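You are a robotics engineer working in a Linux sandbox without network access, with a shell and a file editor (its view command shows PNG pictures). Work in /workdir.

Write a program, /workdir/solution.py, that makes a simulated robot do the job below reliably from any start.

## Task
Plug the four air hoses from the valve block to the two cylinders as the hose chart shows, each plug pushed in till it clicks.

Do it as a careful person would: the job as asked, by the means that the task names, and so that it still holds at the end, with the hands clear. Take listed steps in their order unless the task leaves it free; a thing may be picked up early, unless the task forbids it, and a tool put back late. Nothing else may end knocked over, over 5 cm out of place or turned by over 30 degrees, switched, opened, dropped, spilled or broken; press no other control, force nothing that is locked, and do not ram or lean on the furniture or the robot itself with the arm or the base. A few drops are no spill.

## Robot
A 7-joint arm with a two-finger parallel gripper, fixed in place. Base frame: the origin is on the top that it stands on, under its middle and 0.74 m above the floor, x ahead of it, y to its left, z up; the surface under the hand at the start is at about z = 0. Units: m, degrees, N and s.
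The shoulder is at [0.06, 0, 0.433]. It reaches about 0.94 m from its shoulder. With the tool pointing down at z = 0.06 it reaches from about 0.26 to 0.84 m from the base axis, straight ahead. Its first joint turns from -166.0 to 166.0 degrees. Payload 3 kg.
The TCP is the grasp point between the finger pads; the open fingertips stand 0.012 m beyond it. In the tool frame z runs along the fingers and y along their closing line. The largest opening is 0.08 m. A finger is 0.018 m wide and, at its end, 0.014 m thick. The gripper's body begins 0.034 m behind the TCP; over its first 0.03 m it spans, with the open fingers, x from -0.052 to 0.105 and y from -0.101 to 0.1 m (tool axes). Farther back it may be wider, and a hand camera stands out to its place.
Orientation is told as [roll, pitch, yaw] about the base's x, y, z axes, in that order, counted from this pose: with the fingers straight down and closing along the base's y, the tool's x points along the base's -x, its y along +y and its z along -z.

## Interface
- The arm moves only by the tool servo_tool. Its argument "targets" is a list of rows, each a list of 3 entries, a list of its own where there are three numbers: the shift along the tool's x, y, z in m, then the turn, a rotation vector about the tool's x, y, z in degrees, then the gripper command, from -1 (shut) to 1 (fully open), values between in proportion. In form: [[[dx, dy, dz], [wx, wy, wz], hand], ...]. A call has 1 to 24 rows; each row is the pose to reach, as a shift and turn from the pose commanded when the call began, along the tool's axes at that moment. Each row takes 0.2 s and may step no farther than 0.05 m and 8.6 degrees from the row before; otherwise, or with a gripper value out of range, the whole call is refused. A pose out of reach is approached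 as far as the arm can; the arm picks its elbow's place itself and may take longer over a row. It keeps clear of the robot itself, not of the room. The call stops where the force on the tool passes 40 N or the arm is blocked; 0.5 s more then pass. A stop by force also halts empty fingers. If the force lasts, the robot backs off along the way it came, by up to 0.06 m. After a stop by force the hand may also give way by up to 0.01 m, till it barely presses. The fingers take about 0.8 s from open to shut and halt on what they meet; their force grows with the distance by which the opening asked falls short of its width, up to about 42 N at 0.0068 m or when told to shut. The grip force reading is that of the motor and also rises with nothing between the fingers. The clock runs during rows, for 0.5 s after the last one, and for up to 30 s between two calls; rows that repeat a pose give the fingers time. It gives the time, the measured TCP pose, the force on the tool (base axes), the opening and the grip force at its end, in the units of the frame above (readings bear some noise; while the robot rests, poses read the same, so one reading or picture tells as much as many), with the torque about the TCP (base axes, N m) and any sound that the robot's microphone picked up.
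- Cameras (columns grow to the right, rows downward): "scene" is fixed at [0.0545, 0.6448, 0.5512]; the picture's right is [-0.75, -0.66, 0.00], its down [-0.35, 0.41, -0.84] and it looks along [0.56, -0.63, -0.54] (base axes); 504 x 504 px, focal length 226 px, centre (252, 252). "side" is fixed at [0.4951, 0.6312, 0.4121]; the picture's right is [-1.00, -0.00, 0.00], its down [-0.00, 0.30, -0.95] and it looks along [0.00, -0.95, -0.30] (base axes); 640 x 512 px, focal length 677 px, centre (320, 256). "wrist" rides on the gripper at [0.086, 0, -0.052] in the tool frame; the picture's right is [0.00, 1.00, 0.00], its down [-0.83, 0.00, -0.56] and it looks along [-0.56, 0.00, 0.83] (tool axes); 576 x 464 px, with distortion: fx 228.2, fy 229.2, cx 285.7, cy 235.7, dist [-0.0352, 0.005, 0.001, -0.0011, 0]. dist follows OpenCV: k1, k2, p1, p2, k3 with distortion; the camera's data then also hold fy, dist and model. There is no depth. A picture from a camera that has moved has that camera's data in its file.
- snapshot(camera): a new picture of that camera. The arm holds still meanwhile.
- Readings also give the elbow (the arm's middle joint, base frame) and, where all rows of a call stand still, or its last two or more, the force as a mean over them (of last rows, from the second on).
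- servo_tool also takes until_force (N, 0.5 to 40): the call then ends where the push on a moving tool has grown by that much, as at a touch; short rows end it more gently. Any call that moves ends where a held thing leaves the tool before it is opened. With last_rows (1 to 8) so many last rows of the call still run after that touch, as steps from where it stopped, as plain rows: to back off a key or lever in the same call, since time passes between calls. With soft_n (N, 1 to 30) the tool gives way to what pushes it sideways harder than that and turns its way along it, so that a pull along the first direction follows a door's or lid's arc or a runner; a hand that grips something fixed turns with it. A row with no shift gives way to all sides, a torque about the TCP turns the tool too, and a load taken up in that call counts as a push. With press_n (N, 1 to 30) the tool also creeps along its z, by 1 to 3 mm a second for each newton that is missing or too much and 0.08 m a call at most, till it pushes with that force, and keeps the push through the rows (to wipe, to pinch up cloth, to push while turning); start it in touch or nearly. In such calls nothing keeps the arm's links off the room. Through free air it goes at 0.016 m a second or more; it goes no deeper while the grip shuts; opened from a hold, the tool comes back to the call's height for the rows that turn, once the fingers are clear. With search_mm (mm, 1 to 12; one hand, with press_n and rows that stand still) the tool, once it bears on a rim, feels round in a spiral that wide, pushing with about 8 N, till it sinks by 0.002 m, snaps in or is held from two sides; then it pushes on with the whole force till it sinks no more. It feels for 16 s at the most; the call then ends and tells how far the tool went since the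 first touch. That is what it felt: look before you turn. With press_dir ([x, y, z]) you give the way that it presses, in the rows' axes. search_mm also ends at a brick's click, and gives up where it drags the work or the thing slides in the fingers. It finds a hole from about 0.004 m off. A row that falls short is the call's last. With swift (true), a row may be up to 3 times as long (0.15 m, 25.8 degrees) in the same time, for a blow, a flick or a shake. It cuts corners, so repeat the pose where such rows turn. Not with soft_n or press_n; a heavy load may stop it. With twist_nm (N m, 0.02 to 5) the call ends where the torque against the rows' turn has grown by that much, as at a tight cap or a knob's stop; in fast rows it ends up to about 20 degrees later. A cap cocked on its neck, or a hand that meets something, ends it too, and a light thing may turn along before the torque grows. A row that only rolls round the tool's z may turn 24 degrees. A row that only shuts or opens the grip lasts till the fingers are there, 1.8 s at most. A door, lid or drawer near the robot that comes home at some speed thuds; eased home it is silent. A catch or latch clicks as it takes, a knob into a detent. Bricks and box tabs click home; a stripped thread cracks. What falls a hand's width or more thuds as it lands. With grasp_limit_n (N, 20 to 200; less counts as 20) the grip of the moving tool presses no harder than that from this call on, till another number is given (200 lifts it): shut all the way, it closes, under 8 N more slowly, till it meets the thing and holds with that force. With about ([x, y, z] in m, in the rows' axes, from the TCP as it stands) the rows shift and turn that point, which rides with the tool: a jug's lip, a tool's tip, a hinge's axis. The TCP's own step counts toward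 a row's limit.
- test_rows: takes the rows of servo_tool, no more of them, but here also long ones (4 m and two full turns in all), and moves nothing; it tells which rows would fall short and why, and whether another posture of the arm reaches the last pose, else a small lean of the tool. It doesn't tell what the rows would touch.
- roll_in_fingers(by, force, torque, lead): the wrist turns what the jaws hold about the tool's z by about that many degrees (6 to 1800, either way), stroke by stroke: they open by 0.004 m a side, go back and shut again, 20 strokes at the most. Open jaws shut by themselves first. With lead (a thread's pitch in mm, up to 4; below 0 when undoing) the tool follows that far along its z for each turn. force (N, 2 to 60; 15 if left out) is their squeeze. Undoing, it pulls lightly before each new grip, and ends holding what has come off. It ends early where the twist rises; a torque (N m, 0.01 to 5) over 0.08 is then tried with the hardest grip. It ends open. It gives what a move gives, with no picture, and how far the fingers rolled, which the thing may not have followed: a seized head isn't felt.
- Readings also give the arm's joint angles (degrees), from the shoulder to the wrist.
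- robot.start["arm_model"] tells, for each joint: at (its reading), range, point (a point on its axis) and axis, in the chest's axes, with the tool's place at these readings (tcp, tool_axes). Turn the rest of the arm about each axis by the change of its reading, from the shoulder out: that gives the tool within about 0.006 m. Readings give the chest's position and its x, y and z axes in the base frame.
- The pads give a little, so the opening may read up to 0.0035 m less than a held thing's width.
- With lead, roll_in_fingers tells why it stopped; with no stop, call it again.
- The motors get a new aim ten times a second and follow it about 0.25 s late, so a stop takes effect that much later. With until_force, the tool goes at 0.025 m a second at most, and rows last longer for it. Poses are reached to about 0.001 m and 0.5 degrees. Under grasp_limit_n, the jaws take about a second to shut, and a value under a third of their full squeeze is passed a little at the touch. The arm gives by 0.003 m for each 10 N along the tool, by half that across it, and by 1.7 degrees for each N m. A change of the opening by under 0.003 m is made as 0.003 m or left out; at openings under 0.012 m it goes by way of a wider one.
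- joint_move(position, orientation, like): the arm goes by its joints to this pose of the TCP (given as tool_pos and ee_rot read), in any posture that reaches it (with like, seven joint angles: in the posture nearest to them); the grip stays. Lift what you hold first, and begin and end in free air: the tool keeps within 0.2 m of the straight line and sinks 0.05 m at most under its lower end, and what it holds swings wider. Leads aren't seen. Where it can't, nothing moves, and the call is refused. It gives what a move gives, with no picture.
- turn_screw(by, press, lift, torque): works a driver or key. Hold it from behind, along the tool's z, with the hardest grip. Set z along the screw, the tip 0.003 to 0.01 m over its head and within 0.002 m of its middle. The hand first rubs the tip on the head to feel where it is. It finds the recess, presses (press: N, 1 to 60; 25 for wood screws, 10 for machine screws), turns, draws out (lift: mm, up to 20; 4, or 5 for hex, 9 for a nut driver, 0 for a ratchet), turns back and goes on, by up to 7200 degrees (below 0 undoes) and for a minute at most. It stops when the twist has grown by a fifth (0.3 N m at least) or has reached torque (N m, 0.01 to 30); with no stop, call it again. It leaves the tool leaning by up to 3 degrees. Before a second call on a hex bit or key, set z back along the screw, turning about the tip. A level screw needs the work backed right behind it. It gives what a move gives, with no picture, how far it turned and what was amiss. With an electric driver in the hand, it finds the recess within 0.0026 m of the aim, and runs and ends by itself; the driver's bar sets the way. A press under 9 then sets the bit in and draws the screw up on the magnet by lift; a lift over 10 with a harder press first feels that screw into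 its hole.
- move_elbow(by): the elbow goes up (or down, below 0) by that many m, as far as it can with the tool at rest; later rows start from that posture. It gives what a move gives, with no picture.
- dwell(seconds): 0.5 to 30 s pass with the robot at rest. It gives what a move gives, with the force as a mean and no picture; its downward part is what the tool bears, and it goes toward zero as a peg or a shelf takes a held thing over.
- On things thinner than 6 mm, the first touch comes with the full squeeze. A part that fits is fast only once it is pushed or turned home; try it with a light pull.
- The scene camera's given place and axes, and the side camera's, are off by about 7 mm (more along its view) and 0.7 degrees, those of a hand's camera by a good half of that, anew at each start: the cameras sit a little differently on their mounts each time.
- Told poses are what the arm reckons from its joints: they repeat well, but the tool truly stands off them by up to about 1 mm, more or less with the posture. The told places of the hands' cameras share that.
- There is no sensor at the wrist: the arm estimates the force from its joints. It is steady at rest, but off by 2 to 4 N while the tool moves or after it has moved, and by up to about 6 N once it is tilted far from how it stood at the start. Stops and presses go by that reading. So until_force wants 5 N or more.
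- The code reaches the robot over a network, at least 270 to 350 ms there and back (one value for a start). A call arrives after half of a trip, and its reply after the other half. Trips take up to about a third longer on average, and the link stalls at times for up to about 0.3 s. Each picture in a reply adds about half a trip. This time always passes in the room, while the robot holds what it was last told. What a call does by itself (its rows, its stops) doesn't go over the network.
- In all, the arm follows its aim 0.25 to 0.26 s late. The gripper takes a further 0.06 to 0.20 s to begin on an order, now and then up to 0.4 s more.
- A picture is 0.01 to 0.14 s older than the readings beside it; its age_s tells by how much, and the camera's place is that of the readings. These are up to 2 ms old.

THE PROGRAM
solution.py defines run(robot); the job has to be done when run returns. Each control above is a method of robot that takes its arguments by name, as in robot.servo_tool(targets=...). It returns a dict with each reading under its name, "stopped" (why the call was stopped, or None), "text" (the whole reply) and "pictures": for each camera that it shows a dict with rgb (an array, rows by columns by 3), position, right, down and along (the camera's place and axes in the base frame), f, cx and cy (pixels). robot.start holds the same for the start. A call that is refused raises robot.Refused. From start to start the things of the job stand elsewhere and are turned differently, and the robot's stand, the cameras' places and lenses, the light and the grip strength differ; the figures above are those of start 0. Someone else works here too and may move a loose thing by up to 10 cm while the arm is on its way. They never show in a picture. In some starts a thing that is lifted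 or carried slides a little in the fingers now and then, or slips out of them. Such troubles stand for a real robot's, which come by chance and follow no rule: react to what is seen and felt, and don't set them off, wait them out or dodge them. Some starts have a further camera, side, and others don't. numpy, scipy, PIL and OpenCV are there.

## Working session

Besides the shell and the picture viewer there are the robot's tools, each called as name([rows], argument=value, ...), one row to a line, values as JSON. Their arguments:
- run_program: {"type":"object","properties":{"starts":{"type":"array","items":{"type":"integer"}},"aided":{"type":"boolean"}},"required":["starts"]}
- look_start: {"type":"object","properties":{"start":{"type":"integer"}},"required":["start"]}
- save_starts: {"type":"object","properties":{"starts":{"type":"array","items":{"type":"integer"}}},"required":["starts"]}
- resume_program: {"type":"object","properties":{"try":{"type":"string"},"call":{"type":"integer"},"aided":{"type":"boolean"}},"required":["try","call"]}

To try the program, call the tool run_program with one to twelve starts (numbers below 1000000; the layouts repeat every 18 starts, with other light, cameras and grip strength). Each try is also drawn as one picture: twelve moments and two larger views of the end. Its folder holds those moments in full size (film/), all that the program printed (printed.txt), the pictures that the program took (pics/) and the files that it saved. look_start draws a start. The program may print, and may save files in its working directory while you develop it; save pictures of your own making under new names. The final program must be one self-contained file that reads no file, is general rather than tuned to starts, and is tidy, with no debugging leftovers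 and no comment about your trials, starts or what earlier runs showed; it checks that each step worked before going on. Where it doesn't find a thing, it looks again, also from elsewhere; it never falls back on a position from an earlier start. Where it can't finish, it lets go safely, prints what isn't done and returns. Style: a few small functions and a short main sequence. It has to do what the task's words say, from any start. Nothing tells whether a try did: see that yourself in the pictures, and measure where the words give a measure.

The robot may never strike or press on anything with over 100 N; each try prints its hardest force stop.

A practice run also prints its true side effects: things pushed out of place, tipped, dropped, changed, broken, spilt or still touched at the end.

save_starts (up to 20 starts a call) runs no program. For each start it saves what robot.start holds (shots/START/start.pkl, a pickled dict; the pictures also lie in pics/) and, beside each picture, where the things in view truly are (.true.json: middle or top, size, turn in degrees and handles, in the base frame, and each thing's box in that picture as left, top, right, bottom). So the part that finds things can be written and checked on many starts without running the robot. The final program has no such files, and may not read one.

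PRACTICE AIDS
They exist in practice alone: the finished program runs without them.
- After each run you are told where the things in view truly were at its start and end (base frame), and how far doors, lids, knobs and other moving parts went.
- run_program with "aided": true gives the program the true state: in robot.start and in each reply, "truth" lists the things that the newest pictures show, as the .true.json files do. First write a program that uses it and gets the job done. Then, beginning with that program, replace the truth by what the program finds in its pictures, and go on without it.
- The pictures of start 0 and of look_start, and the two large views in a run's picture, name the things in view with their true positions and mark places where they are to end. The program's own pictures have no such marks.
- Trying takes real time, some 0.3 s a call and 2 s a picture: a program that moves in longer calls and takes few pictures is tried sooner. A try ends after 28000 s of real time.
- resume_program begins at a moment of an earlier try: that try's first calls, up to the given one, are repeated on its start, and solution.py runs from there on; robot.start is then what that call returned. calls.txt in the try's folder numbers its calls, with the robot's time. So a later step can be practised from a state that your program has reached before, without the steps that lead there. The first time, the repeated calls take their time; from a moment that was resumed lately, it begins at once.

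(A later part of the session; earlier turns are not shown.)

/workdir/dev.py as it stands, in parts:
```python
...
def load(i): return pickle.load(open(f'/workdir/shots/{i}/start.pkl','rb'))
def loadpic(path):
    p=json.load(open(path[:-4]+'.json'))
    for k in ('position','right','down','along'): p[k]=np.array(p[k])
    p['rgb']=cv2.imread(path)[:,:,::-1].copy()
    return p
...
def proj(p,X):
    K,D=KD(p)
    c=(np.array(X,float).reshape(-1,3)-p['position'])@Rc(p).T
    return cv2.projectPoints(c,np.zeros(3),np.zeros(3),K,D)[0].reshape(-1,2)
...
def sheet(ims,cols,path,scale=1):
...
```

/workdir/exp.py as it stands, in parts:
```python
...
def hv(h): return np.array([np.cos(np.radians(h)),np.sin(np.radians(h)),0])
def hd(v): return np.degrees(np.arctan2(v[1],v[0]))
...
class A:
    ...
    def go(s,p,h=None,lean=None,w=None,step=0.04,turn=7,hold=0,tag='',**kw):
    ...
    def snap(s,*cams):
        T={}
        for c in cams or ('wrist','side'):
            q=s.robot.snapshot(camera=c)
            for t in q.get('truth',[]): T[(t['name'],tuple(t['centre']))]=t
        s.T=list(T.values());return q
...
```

run_program(starts=[0], aided=true)

```text
start 0: the program ran to its end; ended at 80 s after 59 calls; force stops 1, the hardest at 40 N; side effects: none; picture: runs/006_start0/film.png
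truly, at the start (base frame, m): blue air hose middle [0.507, -0.298, 0.003]; blue hose plug middle [0.688, -0.429, 0.008], turned -37.0 degrees; blue hose plug middle [0.347, -0.143, 0.008], turned -61.0 degrees; red air hose middle [0.539, -0.138, 0.003]; red hose plug middle [0.685, -0.307, 0.008], turned -53.0 degrees; red hose plug middle [0.392, 0.032, 0.008], turned -58.0 degrees; green air hose middle [0.423, -0.157, 0.003]; green hose plug middle [0.582, -0.314, 0.008], turned -64.0 degrees; green hose plug middle [0.256, -0.009, 0.008], turned -36.0 degrees; yellow air hose middle [0.44, -0.278, 0.003]; yellow hose plug middle [0.618, -0.415, 0.008], turned -51.0 degrees; yellow hose plug middle [0.262, -0.142, 0.008], turned -45.0 degrees; hose chart middle [0.257, -0.529, 0.133], turned 135.0 degrees
truly, at the end (base frame, m): blue air hose middle [0.51, -0.294, 0.003]; blue hose plug middle [0.688, -0.429, 0.008], turned -40.0 degrees; blue hose plug middle [0.346, -0.142, 0.008], turned -58.0 degrees; red air hose middle [0.538, -0.138, 0.003]; red hose plug middle [0.685, -0.307, 0.008], turned -53.0 degrees; red hose plug middle [0.392, 0.032, 0.008], turned -57.0 degrees; green air hose middle [0.423, -0.157, 0.003]; green hose plug middle [0.582, -0.314, 0.008], turned -61.0 degrees; green hose plug middle [0.256, -0.009, 0.008], turned -35.0 degrees; yellow air hose middle [0.5, -0.204, 0.003]; yellow hose plug middle [0.66, -0.36, 0.008], turned -66.0 degrees; yellow hose plug middle [0.342, -0.045, 0.008], turned -58.0 degrees
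llow [208.3 159.3   8. ] [ 0.98 -0.18  0.  ] tilt 90 yaw -133.0
grip 48.8 [212.6 169.2  22.1] [-0.2, 30.0, 53.4] F [ 0.8 -0.7 -0.4] w 0.0501 0.2 q [-20, 39, 12, 144, -72, 36, 10]  
 e[ 0.6 -0.6 -0.4] 0.3 50.1 [212.8 169.4  71.5] [-0.3, 30.0, 53.5] F [ 0.6 -2.3 -4.1] w 0.0501 0.1 q [-22, 29, 16, 150, -64, 38, 3]  
 e[1.  0.2 0.2] 0.3 52.6 [  1.  200.2 300.2] [0.2, 30.2, 45.2] F [ 0.4 -1.8 -3.5] w 0.0501 0.1 q [-31, 12, 20, 123, -32, 67, -38]  
  plug yellow [-214.1   91.2    8. ] [-1.   -0.06  0.  ] tilt 90 yaw 153.0
  plug yellow [209.6 159.6   8. ] [ 1.   -0.03  0.  ] tilt 90 yaw -10.0
  plug yellow [-214.1   91.2    8. ] [-1.   -0.06  0.  ] tilt 90 yaw 153.0
  plug yellow [209.6 159.6   8. ] [ 1.   -0.03  0.  ] tilt 90 yaw -10.0
 e[0.9 0.4 1.9] 0.3 57.0 [-217.2  119.9  114.6] [-0.3, 30.1, 41.4] F [ 2.2 -2.5 -2.9] w 0.0459 0.2 q [-35, 58, 9, 78, -41, 64, -46]  
 e[0.2 1.3 1.7] 0.3 58.7 [-217.9  100.8   44.4] [-0.3, 30.1, 41.4] F [-0.  -2.4 -2.8] w 0.0459 0.1 q [-36, 66, 8, 73, -44, 60, -44]  
 e[ 0.5 -0.7  1.1] 0.3 61.4 [-217.6   98.8   23.8] [-0.3, 30.1, 41.4] F [ 0.1 -3.  -1.5] w 0.0459 0.0 q [-36, 69, 8, 71, -44, 59, -44]  
grip 65.0 [-217.7   98.9   23.8] [-0.3, 30.1, 41.4] F [ 0.1 -3.1 -1.5] w 0.0288 20.3 q [-36, 69, 8, 71, -44, 59, -44]  
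 e[ 0.9 -0.6  0.8] 0.2 67.8 [-217.3  118.9   63.5] [-0.2, 30.1, 41.4] F [ 0.8 -1.6 -3.4] w 0.0288 19.2 q [-34, 64, 9, 73, -42, 61, -44]  
  plug yellow [-214.1  111.    48. ] [-1.   -0.06  0.  ] tilt 90 yaw -117.0
  plug yellow [212.5 159.4   8. ] [ 1. -0.  0.] tilt 90 yaw -48.0
 e[0.6 0.1 1.6] 0.4 70.3 [-217.5  170.1   54.3] [-0.3, 30.2, 41.4] F [ 2.6 -3.  -5.2] w 0.0288 20.5 q [-30, 69, 9, 65, -41, 66, -43]  
 e[ 0.6 -0.2  0.5] 0.3 71.8 [-217.5  169.8   24.2] [-0.3, 30.1, 41.4] F [-0.2 -2.6 -3.4] w 0.0288 20.0 q [-30, 74, 9, 61, -41, 65, -44]  
  plug yellow [-214.1  162.     9. ] [-1.   -0.06  0.  ] tilt 90 yaw -118.0
  plug yellow [219.5 159.    8. ] [1.   0.06 0.  ] tilt 90 yaw -59.0
grip 74.5 [-217.4  169.6   24.4] [-0.3, 30.1, 41.4] F [ 0.1 -2.8 -3.2] w 0.0498 0.1 q [-30, 74, 9, 61, -41, 65, -44]  
 e[ 1.1 -0.4  0.6] 0.4 75.8 [-217.   169.6   73.3] [-0.3, 30.1, 41.5] F [ 0.4 -0.5 -2.2] w 0.0498 0.1 q [-30, 66, 9, 68, -40, 66, -44]  
 e[ 1.7 -0.4 -0.4] 0.5 78.2 [  1.7 199.6 299.6] [-0.5, 29.9, 44.9] F [ 0.5 -2.9 -3.8] w 0.0498 0.0 q [-32, 12, 20, 124, -32, 66, -38]  
  plug yellow [-214.1  162.     8. ] [-1.   -0.06  0.  ] tilt 90 yaw -66.0
  plug yellow [219.5 159.2   8. ] [1.   0.03 0.  ] tilt 90 yaw -58.0
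```

```bash
cd /workdir; cut -c1-330 runs/006_start0/printed.txt | head -30; python3 -c "
from dev import *
fs=sorted(glob.glob('runs/006_start0/pics/*side.png'));fw=sorted(glob.glob('runs/006_start0/pics/*wrist.png'))
sheet([loadpic(f)['rgb'][200:420,180:460] for f in fs[2:5]]+[loadpic(f)['rgb'][200:420,146:426] for f in fw[3:6]],3,'v/a.png',2)
"
```

```text
 e[-0.2  0.6  0.5] 0.2 2.5 [-2.000e-01  2.006e+02  3.405e+02] [-0.1, 0.2, 0.0] F [-1.2 -2.8 -1.9] w 0.0801 0.1 q [-40, -1, 19, 134, 0, 47, -20]  
 e[ 0.3 -0.4 -0.2] 0.3 5.0 [  0.3 199.6 299.8] [0.0, 30.1, 45.3] F [ 2.3 -1.6 -1.8] w 0.0801 0.1 q [-36, 13, 25, 123, -33, 67, -38]  
 e[-0.4  0.2  0.4] 0.1 8.0 [-50.4 170.2 120.4] [0.1, 19.9, 45.0] F [ 1.1 -0.7 -2.7] w 0.0 29.3 q [-38, 36, 16, 119, -43, 43, -34]  
 e[0.1 0.4 0.6] 0.1 9.7 [-49.9 165.4  50.6] [0.1, 19.9, 45.0] F [ 0.5  0.8 -2.9] w 0.0 29.3 q [-36, 46, 12, 114, -49, 38, -29]  
touch e[ 0.5 -0.4  6.6] 0.2 12.2 [-49.5 164.6  14.6] [0.0, 19.8, 45.0] F [ 1.  -0.4 -0.9] w 0.0 0.0 q [-35, 51, 10, 111, -50, 36, -27] stopped in row 2: the force on the tool passed its limit at 40 N (the readings are from after the stop); the commanded pose is now the measured one {'stopped in row 2': 'the force on the tool pas
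 e[-0.2 -0.4 -0.3] 0.1 14.4 [-50.2 169.6 119.7] [-0.1, 45.0, 44.8] F [ 1.3 -2.1 -4.3] w 0.0 0.0 q [-22, 43, 8, 107, -48, 67, -26]  
 e[ 0.1 -0.2 -0.2] 0.1 16.1 [-49.9 164.8  49.8] [-0.1, 45.1, 44.9] F [ 1.3 -2.7 -3.5] w 0.0 0.1 q [-22, 52, 7, 102, -51, 64, -23]  
touch e[-0.1  0.1  7. ] 0.1 18.8 [-50.1 165.1  15. ] [-0.1, 45.1, 44.9] F [ 1.  -3.7  0.1] w 0.0 0.1 q [-21, 57, 6, 99, -51, 63, -22] stopped in row 2: the force on the tool changed by as much as was asked; the commanded pose now lies on the row's line, as far along as the tool got {'stopped in row 2': "the force on the tool cha
 e[-0.7 -0.4  0.3] 0.5 20.8 [-50.7 169.6 120.3] [0.8, 59.7, 45.8] F [-0.4 -4.  -4.3] w 0.0 0.0 q [-15, 50, 4, 98, -49, 82, -26]  
 e[-0.6 -0.6 -0.4] 0.4 22.6 [-50.6 164.4  49.6] [0.7, 60.0, 45.7] F [-0.2 -5.  -2.4] w 0.0 0.0 q [-15, 59, 4, 92, -51, 79, -23]  
touch e[-0.4  0.2 16.1] 0.4 24.9 [-50.4 165.2  24.1] [0.8, 59.9, 45.7] F [ 1.1 -4.1 -2.4] w 0.0 0.1 q [-15, 63, 3, 90, -51, 78, -22] stopped in row 2: the force on the tool changed by as much as was asked; the commanded pose now lies on the row's line, as far along as the tool got {'stopped in row 2': "the force on the tool chan
 e[1.4 0.1 0.5] 0.4 27.9 [  1.4 200.1 300.5] [-0.4, 30.2, 44.9] F [-1.2 -2.8 -3.3] w 0.0 0.2 q [-26, 12, 14, 124, -31, 66, -39]  
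  plug yellow [-223.3   92.1    8. ] [-0.99  0.12  0.  ] tilt 90 yaw -51.0
  plug yellow [207.6  35.3   8. ] [ 0.99 -0.15  0.  ] tilt 90 yaw -45.0
 e[ 0.7 -0.3 -0.5] 0.3 31.7 [213.   62.4 111.4] [-0.1, 30.3, 53.5] F [ 3.1 -1.6 -2.4] w 0.0459 0.0 q [-29, 15, 6, 163, -75, 32, -2]  
 e[ 0.2 -0.3 -0.7] 0.3 33.3 [212.5  42.4  41.2] [-0.1, 30.3, 53.5] F [-1.  -1.4 -0.3] w 0.0459 0.1 q [-28, 33, 1, 154, -93, 30, 14]  
 e[-0.1 -0.4 -0.3] 0.3 35.4 [212.2  42.2  21.6] [-0.1, 30.3, 53.5] F [ 2.5 -1.1 -1.6] w 0.0459 0.1 q [-28, 37, 1, 152, -96, 31, 18]  
grip 38.7 [212.2  42.4  22. ] [-0.2, 30.4, 53.5] F [ 3.4 -0.8 -0.8] w 0.0291 19.6 q [-28, 37, 1, 152, -96, 31, 18]  
 e[ 0.1 -0.4 -1. ] 0.5 41.7 [212.3  62.3  60.9] [-0.2, 30.4, 53.4] F [ 2.5 -2.7 -4.1] w 0.0291 19.6 q [-27, 28, 4, 156, -86, 31, 9]  
  plug yellow [-220.5   92.1    8. ] [-0.99  0.12  0.  ] tilt 90 yaw -47.0
  plug yellow [208.3  52.8  47. ] [ 0.99 -0.12  0.  ] tilt 90 yaw -126.0
  plug yellow [207.6  52.3  47. ] [ 0.99 -0.16  0.  ] tilt 90 yaw -126.0
 e[ 0.3 -0.5 -0.4] 0.3 44.8 [212.5 169.5  51.5] [-0.3, 30.0, 53.4] F [ 1.  -1.4 -2.6] w 0.0291 20.1 q [-22, 33, 15, 148, -68, 37, 6]  
 e[ 0.4 -0.8 -0.8] 0.3 46.2 [212.6 169.2  22.1] [-0.3, 30.0, 53.4] F [ 1.1 -0.6 -0.8] w 0.0291 19.9 q [-20, 39, 12, 144, -72, 36, 10]  
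  plug yellow [-214.1   91.2    8. ] [-1.   -0.06  0.  ] tilt 90 yaw 148.0
  plug yellow [207.6 159.8   8. ] [ 0.99 -0.16  0.  ] tilt 90 yaw -133.0
  plug yellow [208.3 159.3   8. ] [ 0.98 -0.18  0.  ] tilt 90 yaw -133.0
grip 48.8 [212.6 169.2  22.1] [-0.2, 30.0, 53.4] F [ 0.8 -0.7 -0.4] w 0.0501 0.2 q [-20, 39, 12, 144, -72, 36, 10]  
 e[ 0.6 -0.6 -0.4] 0.3 50.1 [212.8 169.4  71.5] [-0.3, 30.0, 53.5] F [ 0.6 -2.3 -4.1] w 0.0501 0.1 q [-22, 29, 16, 150, -64, 38, 3]  
 e[1.  0.2 0.2] 0.3 52.6 [  1.  200.2 300.2] [0.2, 30.2, 45.2] F [ 0.4 -1.8 -3.5] w 0.0501 0.1 q [-31, 12, 20, 123, -32, 67, -38]  
```

View /workdir/v/a.png

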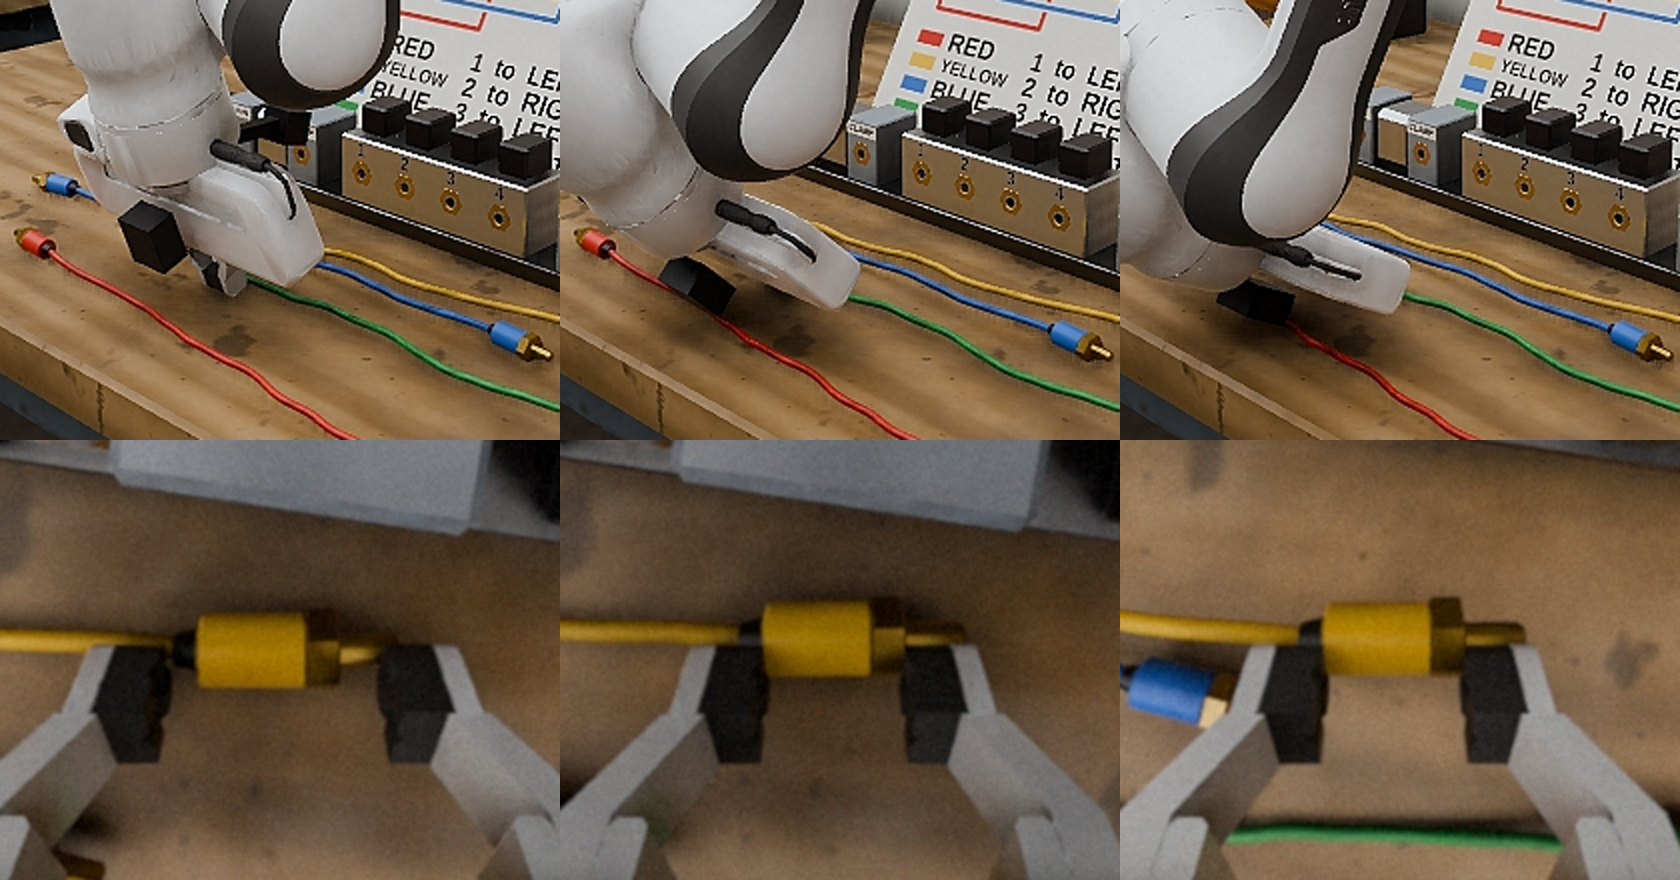

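```bash
cd /workdir; cat > solution.py <<'EOF'
import sys;sys.path.insert(0,'/workdir')
from exp import *
A.log=lambda s,tag='':None
def run(robot):
    a=A(robot,[0,0,0],0)
    p=a.p();az=hd(p)
    a.go(0.45*hv(az)+0.46*Z,180+az,25);a.snap('wrist')
    a.go(0.45*hv(0)+0.46*Z,180,25);a.snap('wrist')
    print(a.r['joint angles'])
EOF
```

```text
(no output)
```

run_program(starts=[5004,1003,500500,8,5,8080])

```text
start 5004: the program ran to its end; ended at 8 s after 4 calls; force stops 0; side effects: none; picture: runs/007_start5004/film.png
truly, at the start (base frame, m): blue air hose middle [0.507, -0.298, 0.003]; blue hose plug middle [0.688, -0.429, 0.008], turned -37.0 degrees; blue hose plug middle [0.347, -0.143, 0.008], turned -61.0 degrees; red air hose middle [0.539, -0.138, 0.003]; red hose plug middle [0.685, -0.307, 0.008], turned -53.0 degrees; red hose plug middle [0.392, 0.032, 0.008], turned -58.0 degrees; green air hose middle [0.423, -0.157, 0.003]; green hose plug middle [0.582, -0.314, 0.008], turned -64.0 degrees; green hose plug middle [0.256, -0.009, 0.008], turned -36.0 degrees; yellow air hose middle [0.44, -0.278, 0.003]; yellow hose plug middle [0.618, -0.415, 0.008], turned -51.0 degrees; yellow hose plug middle [0.262, -0.142, 0.008], turned -45.0 degrees; hose chart middle [0.257, -0.529, 0.133], turned 135.0 degrees
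truly, at the end (base frame, m): blue air hose middle [0.507, -0.298, 0.003]; blue hose plug middle [0.688, -0.429, 0.008], turned -37.0 degrees; blue hose plug middle [0.347, -0.143, 0.008], turned -61.0 degrees; red air hose middle [0.539, -0.138, 0.003]; red hose plug middle [0.685, -0.307, 0.008], turned -53.0 degrees; red hose plug middle [0.392, 0.032, 0.008], turned -58.0 degrees; green air hose middle [0.423, -0.157, 0.003]; green hose plug middle [0.582, -0.314, 0.008], turned -64.0 degrees; green hose plug middle [0.256, -0.009, 0.008], turned -36.0 degrees; yellow air hose middle [0.44, -0.278, 0.003]; yellow hose plug middle [0.618, -0.415, 0.008], turned -51.0 degrees; yellow hose plug middle [0.262, -0.142, 0.008], turned -45.0 degrees
[-43.3, -16.5, 39.5, 125.3, 7.5, 92.8, -8.4]

start 1003: the program ran to its end; ended at 8 s after 4 calls; force stops 0; side effects: none; picture: runs/007_start1003/film.png
truly, at the start (base frame, m): blue air hose middle [0.42, 0.212, 0.003]; blue hose plug middle [0.644, 0.219, 0.008], turned -6.0 degrees; blue hose plug middle [0.197, 0.206, 0.008], turned -3.0 degrees; red air hose middle [0.467, 0.287, 0.003]; red hose plug middle [0.69, 0.263, 0.008], turned -10.0 degrees; red hose plug middle [0.244, 0.311, 0.008], turned -15.0 degrees; green air hose middle [0.631, 0.125, 0.003]; green hose plug middle [0.843, 0.062, 0.008], turned 1.0 degrees; green hose plug middle [0.419, 0.193, 0.008], turned -1.0 degrees; yellow air hose middle [0.576, 0.084, 0.005]; yellow hose plug middle [0.793, 0.118, 0.008], turned -160.0 degrees; yellow hose plug middle [0.353, 0.093, 0.008], turned -43.0 degrees
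truly, at the end (base frame, m): blue air hose middle [0.42, 0.212, 0.003]; blue hose plug middle [0.644, 0.219, 0.008], turned -6.0 degrees; blue hose plug middle [0.197, 0.206, 0.008], turned -3.0 degrees; red air hose middle [0.467, 0.287, 0.003]; red hose plug middle [0.69, 0.263, 0.008], turned -10.0 degrees; red hose plug middle [0.244, 0.311, 0.008], turned -15.0 degrees; green air hose middle [0.631, 0.125, 0.003]; green hose plug middle [0.843, 0.062, 0.008], turned 1.0 degrees; green hose plug middle [0.419, 0.193, 0.008], turned -1.0 degrees; yellow air hose middle [0.576, 0.084, 0.005]; yellow hose plug middle [0.793, 0.118, 0.008], turned -160.0 degrees; yellow hose plug middle [0.353, 0.093, 0.008], turned -43.0 degrees; hose chart middle [0.529, -0.188, 0.133], turned -167.0 degrees
[46.3, -17.1, -42.1, 125.2, -8.2, 92.8, 9.3]

start 500500: the program ran to its end; ended at 4 s after 4 calls; force stops 0; side effects: none; picture: runs/007_start500500/film.png
truly, at the start (base frame, m): blue air hose middle [0.545, -0.081, 0.003]; blue hose plug middle [0.705, -0.238, 0.008], turned -51.0 degrees; blue hose plug middle [0.385, 0.076, 0.008], turned -49.0 degrees; red air hose middle [0.468, -0.108, 0.003]; red hose plug middle [0.642, -0.249, 0.008], turned -43.0 degrees; red hose plug middle [0.294, 0.033, 0.008], turned -48.0 degrees; green air hose middle [0.55, -0.296, 0.004]; green hose plug middle [0.731, -0.429, 0.008], turned -55.0 degrees; green hose plug middle [0.367, -0.168, 0.008], turned 146.0 degrees; yellow air hose middle [0.406, -0.184, 0.003]; yellow hose plug middle [0.564, -0.34, 0.008], turned -42.0 degrees; yellow hose plug middle [0.252, -0.022, 0.008], turned -55.0 degrees
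truly, at the end (base frame, m): blue air hose middle [0.545, -0.081, 0.003]; blue hose plug middle [0.705, -0.238, 0.008], turned -51.0 degrees; blue hose plug middle [0.385, 0.076, 0.008], turned -49.0 degrees; red air hose middle [0.468, -0.108, 0.003]; red hose plug middle [0.642, -0.249, 0.008], turned -43.0 degrees; red hose plug middle [0.294, 0.033, 0.008], turned -48.0 degrees; green air hose middle [0.55, -0.296, 0.004]; green hose plug middle [0.731, -0.429, 0.008], turned -55.0 degrees; green hose plug middle [0.367, -0.168, 0.008], turned 146.0 degrees; yellow air hose middle [0.406, -0.184, 0.003]; yellow hose plug middle [0.564, -0.34, 0.008], turned -42.0 degrees; yellow hose plug middle [0.252, -0.022, 0.008], turned -55.0 degrees
[12.1, -12.6, -11.5, 125.4, -1.5, 92.1, 1.8]

start 8: the program ran to its end; ended at 4 s after 4 calls; force stops 0; side effects: none; picture: runs/007_start8/film.png
truly, at the start (base frame, m): blue air hose middle [0.581, -0.177, 0.003]; blue hose plug middle [0.737, -0.338, 0.008], turned -53.0 degrees; blue hose plug middle [0.426, -0.016, 0.008], turned -50.0 degrees; red air hose middle [0.582, -0.29, 0.003]; red hose plug middle [0.762, -0.424, 0.008], turned -40.0 degrees; red hose plug middle [0.403, -0.156, 0.008], turned -45.0 degrees; green air hose middle [0.449, -0.273, 0.008]; green hose plug middle [0.591, -0.438, 0.008], turned 44.0 degrees; green hose plug middle [0.301, -0.216, 0.063], turned -26.0 degrees; yellow air hose middle [0.427, -0.287, 0.003]; yellow hose plug middle [0.578, -0.453, 0.008], turned -59.0 degrees; yellow hose plug middle [0.276, -0.122, 0.008], turned -55.0 degrees
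truly, at the end (base frame, m): blue air hose middle [0.581, -0.177, 0.003]; blue hose plug middle [0.737, -0.338, 0.008], turned -53.0 degrees; blue hose plug middle [0.426, -0.016, 0.008], turned -50.0 degrees; red air hose middle [0.582, -0.29, 0.003]; red hose plug middle [0.762, -0.424, 0.008], turned -40.0 degrees; red hose plug middle [0.403, -0.156, 0.008], turned -45.0 degrees; green air hose middle [0.449, -0.273, 0.008]; green hose plug middle [0.591, -0.438, 0.008], turned 44.0 degrees; green hose plug middle [0.301, -0.216, 0.063], turned -26.0 degrees; yellow air hose middle [0.427, -0.287, 0.003]; yellow hose plug middle [0.578, -0.453, 0.008], turned -59.0 degrees; yellow hose plug middle [0.276, -0.122, 0.008], turned -55.0 degrees
[-8.1, -12.6, 7.6, 125.5, 1.1, 92.0, -1.1]

start 5: the program ran to its end; ended at 4 s after 4 calls; force stops 0; side effects: none; picture: runs/007_start5/film.png
truly, at the start (base frame, m): blue air hose middle [0.411, -0.146, 0.003]; blue hose plug middle [0.609, -0.25, 0.008], turned -43.0 degrees; blue hose plug middle [0.215, -0.037, 0.008], turned -63.0 degrees; red air hose middle [0.337, -0.243, 0.003]; red hose plug middle [0.496, -0.4, 0.008], turned -49.0 degrees; red hose plug middle [0.178, -0.086, 0.008], turned -53.0 degrees; green air hose middle [0.462, -0.437, 0.003]; green hose plug middle [0.62, -0.596, 0.008], turned -49.0 degrees; green hose plug middle [0.304, -0.278, 0.008], turned -47.0 degrees; yellow air hose middle [0.433, -0.232, 0.005]; yellow hose plug middle [0.566, -0.412, 0.008], turned -74.0 degrees; yellow hose plug middle [0.321, -0.039, 0.008], turned 111.0 degrees
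truly, at the end (base frame, m): blue air hose middle [0.411, -0.146, 0.003]; blue hose plug middle [0.609, -0.25, 0.008], turned -43.0 degrees; blue hose plug middle [0.215, -0.037, 0.008], turned -63.0 degrees; red air hose middle [0.337, -0.243, 0.003]; red hose plug middle [0.496, -0.4, 0.008], turned -49.0 degrees; red hose plug middle [0.178, -0.086, 0.008], turned -53.0 degrees; green air hose middle [0.462, -0.437, 0.003]; green hose plug middle [0.62, -0.596, 0.008], turned -49.0 degrees; green hose plug middle [0.304, -0.278, 0.008], turned -47.0 degrees; yellow air hose middle [0.433, -0.232, 0.005]; yellow hose plug middle [0.566, -0.412, 0.008], turned -74.0 degrees; yellow hose plug middle [0.321, -0.039, 0.008], turned 111.0 degrees
[10.8, -12.8, -10.0, 125.6, -1.6, 91.9, 1.9]

start 8080: the program ran to its end; ended at 4 s after 4 calls; force stops 0; side effects: none; picture: runs/007_start8080/film.png
truly, at the start (base frame, m): blue air hose middle [0.455, 0.239, 0.003]; blue hose plug middle [0.679, 0.247, 0.008], turned -5.0 degrees; blue hose plug middle [0.231, 0.23, 0.008], turned -2.0 degrees; red air hose middle [0.614, 0.079, 0.003]; red hose plug middle [0.838, 0.095, 0.008], turned -23.0 degrees; red hose plug middle [0.392, 0.056, 0.008], turned -17.0 degrees; green air hose middle [0.621, 0.018, 0.003]; green hose plug middle [0.845, 0.021, 0.008], turned -5.0 degrees; green hose plug middle [0.397, 0.014, 0.008], turned 2.0 degrees; yellow air hose middle [0.44, 0.092, 0.005]; yellow hose plug middle [0.652, 0.024, 0.01], turned -98.0 degrees; yellow hose plug middle [0.227, 0.156, 0.008], turned 69.0 degrees; hose chart middle [0.502, -0.254, 0.133], turned 161.0 degrees
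truly, at the end (base frame, m): blue air hose middle [0.455, 0.239, 0.003]; blue hose plug middle [0.679, 0.247, 0.008], turned -5.0 degrees; blue hose plug middle [0.231, 0.23, 0.008], turned -2.0 degrees; red air hose middle [0.614, 0.079, 0.003]; red hose plug middle [0.838, 0.095, 0.008], turned -23.0 degrees; red hose plug middle [0.392, 0.056, 0.008], turned -17.0 degrees; green air hose middle [0.621, 0.018, 0.003]; green hose plug middle [0.845, 0.021, 0.008], turned -5.0 degrees; green hose plug middle [0.397, 0.014, 0.008], turned 2.0 degrees; yellow air hose middle [0.44, 0.092, 0.005]; yellow hose plug middle [0.652, 0.024, 0.01], turned -98.0 degrees; yellow hose plug middle [0.227, 0.156, 0.008], turned 69.0 degrees
[-0.4, -12.6, 0.3, 125.7, 0.2, 91.7, -0.1]
```

```bash
cd /workdir; python3 -c "
from dev import *
ims=[]
for s in [5004, 1003, 500500, 8, 5, 8080]:
    fw=sorted(glob.glob(f'runs/007_start{s}/pics/*wrist.png'))
    ims+=[loadpic(f)['rgb'] for f in fw[1:3]]
sheet(ims,4,'v/a.png',0.8)
"
```

```text
(no output)
```

View /workdir/v/a.png

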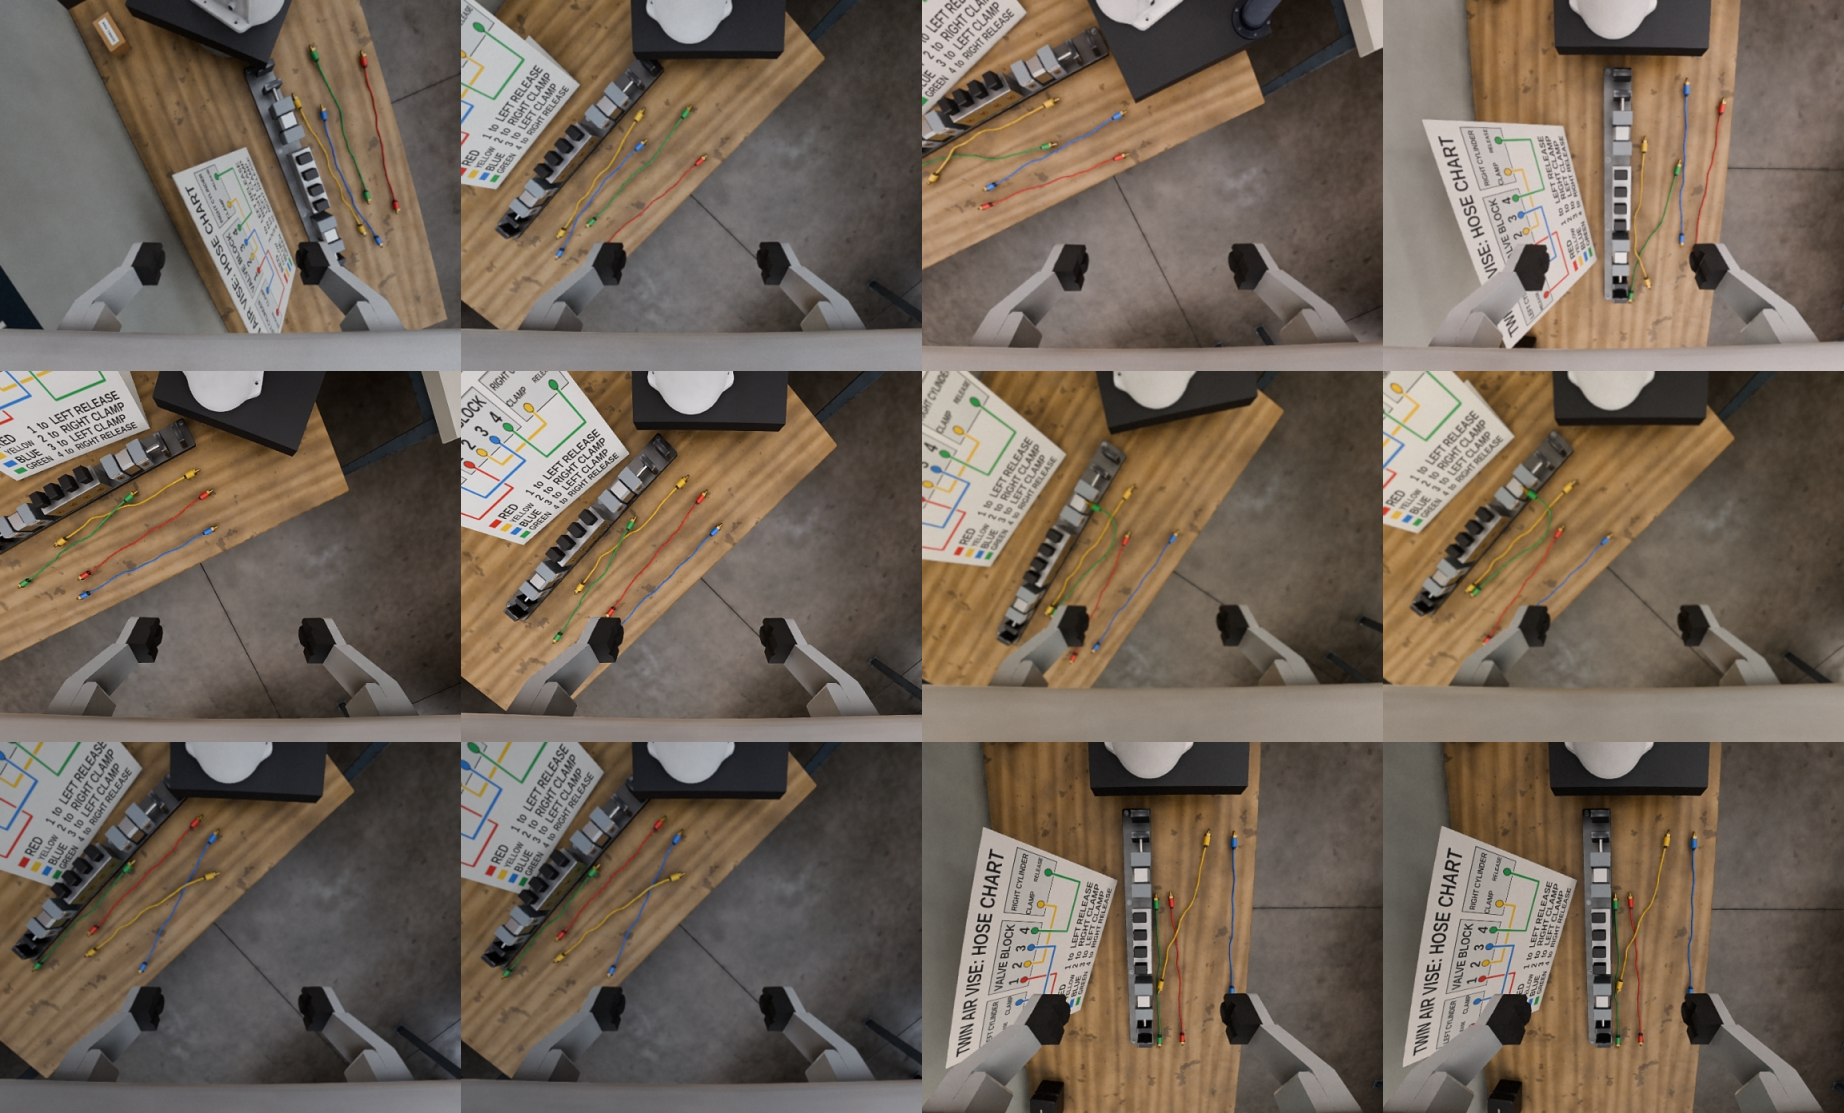

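```bash
cd /workdir; cat > col.py <<'EOF'
from dev import *
for s in sorted(map(int,os.listdir('shots'))):
    p=load(s)['pictures']['wrist'];im=p['rgb'].astype('f4')
    T=json.load(open(f'shots/{s}/pics/000_wrist.true.json'))['things']
    hsv=cv2.cvtColor(cv2.GaussianBlur(im,(0,0),1)/255,cv2.COLOR_RGB2HSV)
    w=(hsv[...,0]>15)&(hsv[...,0]<50)&(hsv[...,1]>0.3)&(hsv[...,2]>0.2);w[300:]=0
    o=f'{s:6d} wood '+(' '.join(str(np.round(np.percentile(hsv[w][:,k],[5,50,95])*[1,100,100][k]).astype(int)) for k in range(3)) if w.sum()>100 else '')
    done=set()
    for t in T:
        if t['name'].endswith('plug') and t['name'] not in done:
            h=[k for k in T if k['name']==t['name'].split()[0]+' air hose']
            if not h: continue
            c=np.array(t['centre']);e=min((np.array(k) for k in h[0]['corners']),key=lambda k:np.linalg.norm(k-c))
            u,v=proj(p,c+(e-c)*0.3)[0]
            if 5<u<570 and 5<v<290:
                pt=hsv[int(v)-3:int(v)+4,int(u)-3:int(u)+4].reshape(-1,3);b=pt[np.argsort(pt[:,1]*pt[:,2])[-6]]
                o+=f" {t['name'][0]}{b[0]:.0f},{b[1]*100:.0f},{b[2]*100:.0f}";done.add(t['name'])
    print(o)
EOF
python3 col.py
```

```text
     0 wood [28 31 36] [33 40 51] [40 61 70] b215,61,69 r7,81,62 g125,41,56 y41,67,70
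     1 wood [29 31 39] [42 49 58] [29 51 63] b214,58,71 r6,69,74 g130,46,59 y42,78,71
     2 wood [30 32 33] [36 46 56] [37 59 69] b214,61,69 r7,78,70 g127,46,62 y40,67,73
     3 wood [29 31 33] [39 44 53] [35 50 59] b212,59,62 r4,66,71 g137,57,53 y42,70,76
     4 wood [32 34 35] [34 41 54] [33 52 59] b212,57,63 r6,62,70 g133,56,51 y42,60,67
     5 wood [30 32 33] [34 40 52] [39 53 61] b214,61,76 r6,81,62 y45,81,67
     6 wood [32 33 35] [42 49 58] [33 47 55] b214,60,56 r7,66,69 g132,50,52
     7 wood [29 31 32] [33 40 50] [49 69 77] b215,52,83 r6,74,82 g130,49,59 y41,64,88
     8 wood [31 33 34] [33 50 61] [28 55 63] b34,51,54 r14,69,65 g41,70,61 y41,65,76
     9 wood [29 30 32] [33 45 55] [28 52 61] b212,56,56 r7,64,74 g131,58,48 y39,78,61
    10 wood [33 34 38] [31 36 54] [39 60 68] b214,55,77 r6,59,83 g133,38,71 y43,60,74
    11 wood [30 31 35] [40 47 64] [37 61 70] b216,47,73 r8,79,75 g113,45,53 y41,62,85
    12 wood [31 33 38] [39 46 57] [35 53 64] b211,62,63 r7,78,59 g137,79,33 y41,77,68
    13 wood [31 32 41] [39 44 61] [31 48 59] b212,75,54 r6,68,67 g132,53,50 y43,82,66
    14 wood [33 34 37] [32 39 51] [43 65 75] r8,84,67 g130,43,64 y43,65,83
    15 wood [31 32 33] [33 40 50] [42 58 65] b214,48,73 r8,82,62 g133,53,54 y41,54,79
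    16 wood [33 34 39] [33 51 66] [24 50 61] b212,68,64 r8,74,69 g134,62,46 y42,62,75
    17 wood [32 34 35] [37 45 56] [38 59 68] b213,52,79 r8,73,79 g131,51,63
    18 wood [31 32 34] [31 37 47] [45 60 68] b213,56,67 r7,70,69 g136,56,51 y42,73,69
    19 wood [31 32 35] [37 43 56] [25 42 51] b212,88,35 r4,92,34 g207,10,50 y42,98,40
    37 wood [27 29 30] [33 40 49] [56 75 83] b217,54,63 r7,73,73 g116,36,68 y38,75,76
    56 wood [35 36 44] [30 34 50] [41 64 71] b213,53,76 r10,58,80 g133,44,70 y44,40,89
   101 wood [32 33 36] [31 37 52] [50 73 80] b215,52,72 r9,79,82 g125,33,77 y40,54,83
   222 wood [28 30 34] [30 33 43] [54 73 81] b213,65,65 r5,58,89 g128,45,55 y43,70,73
   313 wood [29 31 37] [33 40 52] [30 52 63] b213,78,57 r4,69,60 g134,48,52 y44,80,62
   714 wood [29 31 32] [31 41 52] [45 70 85] b213,62,68 r7,68,87 g132,65,45 y42,77,87
  1003 wood [26 29 31] [32 44 57] [25 61 70] b215,51,76 r9,77,71 g37,52,54 y39,59,83
  4242 wood [29 30 32] [31 36 50] [45 66 76] b215,52,70 r7,58,89 g108,34,63 y39,64,70
  5004 wood [30 31 33] [32 41 50] [28 46 61] b214,69,60 r5,62,68 g140,73,38 y212,11,65
  8080 wood [29 30 34] [40 46 57] [35 54 66] b212,69,64 r5,79,66 g132,49,51 y42,83,70
 27182 wood [32 33 35] [34 41 52] [47 63 71] b214,47,73 r10,72,68 y42,72,68
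 31415 wood [32 34 36] [34 41 53] [46 62 71] b213,62,79 r10,93,71 y44,69,82
 77777 wood [30 32 33] [33 40 52] [40 60 69] b214,49,75 r7,68,75 g49,36,67 y41,58,80
 90210 wood [33 34 35] [37 44 54] [33 52 61] b213,67,48 r8,64,65 g127,49,50 y42,79,58
123456 wood [26 29 35] [38 47 58] [33 55 67] b215,59,67 r7,72,75 g31,43,61 y39,85,64
500500 wood [30 31 35] [39 46 62] [39 62 72] b215,59,75 r6,64,89 g132,45,65 y42,66,85
654321 wood [27 29 31] [33 41 51] [31 53 65] b215,67,58 r4,64,74 g139,60,34 y42,78,67
999999 wood [32 33 35] [37 45 55] [44 59 69] b214,60,63 r7,73,73 g131,58,52 y42,67,78
```

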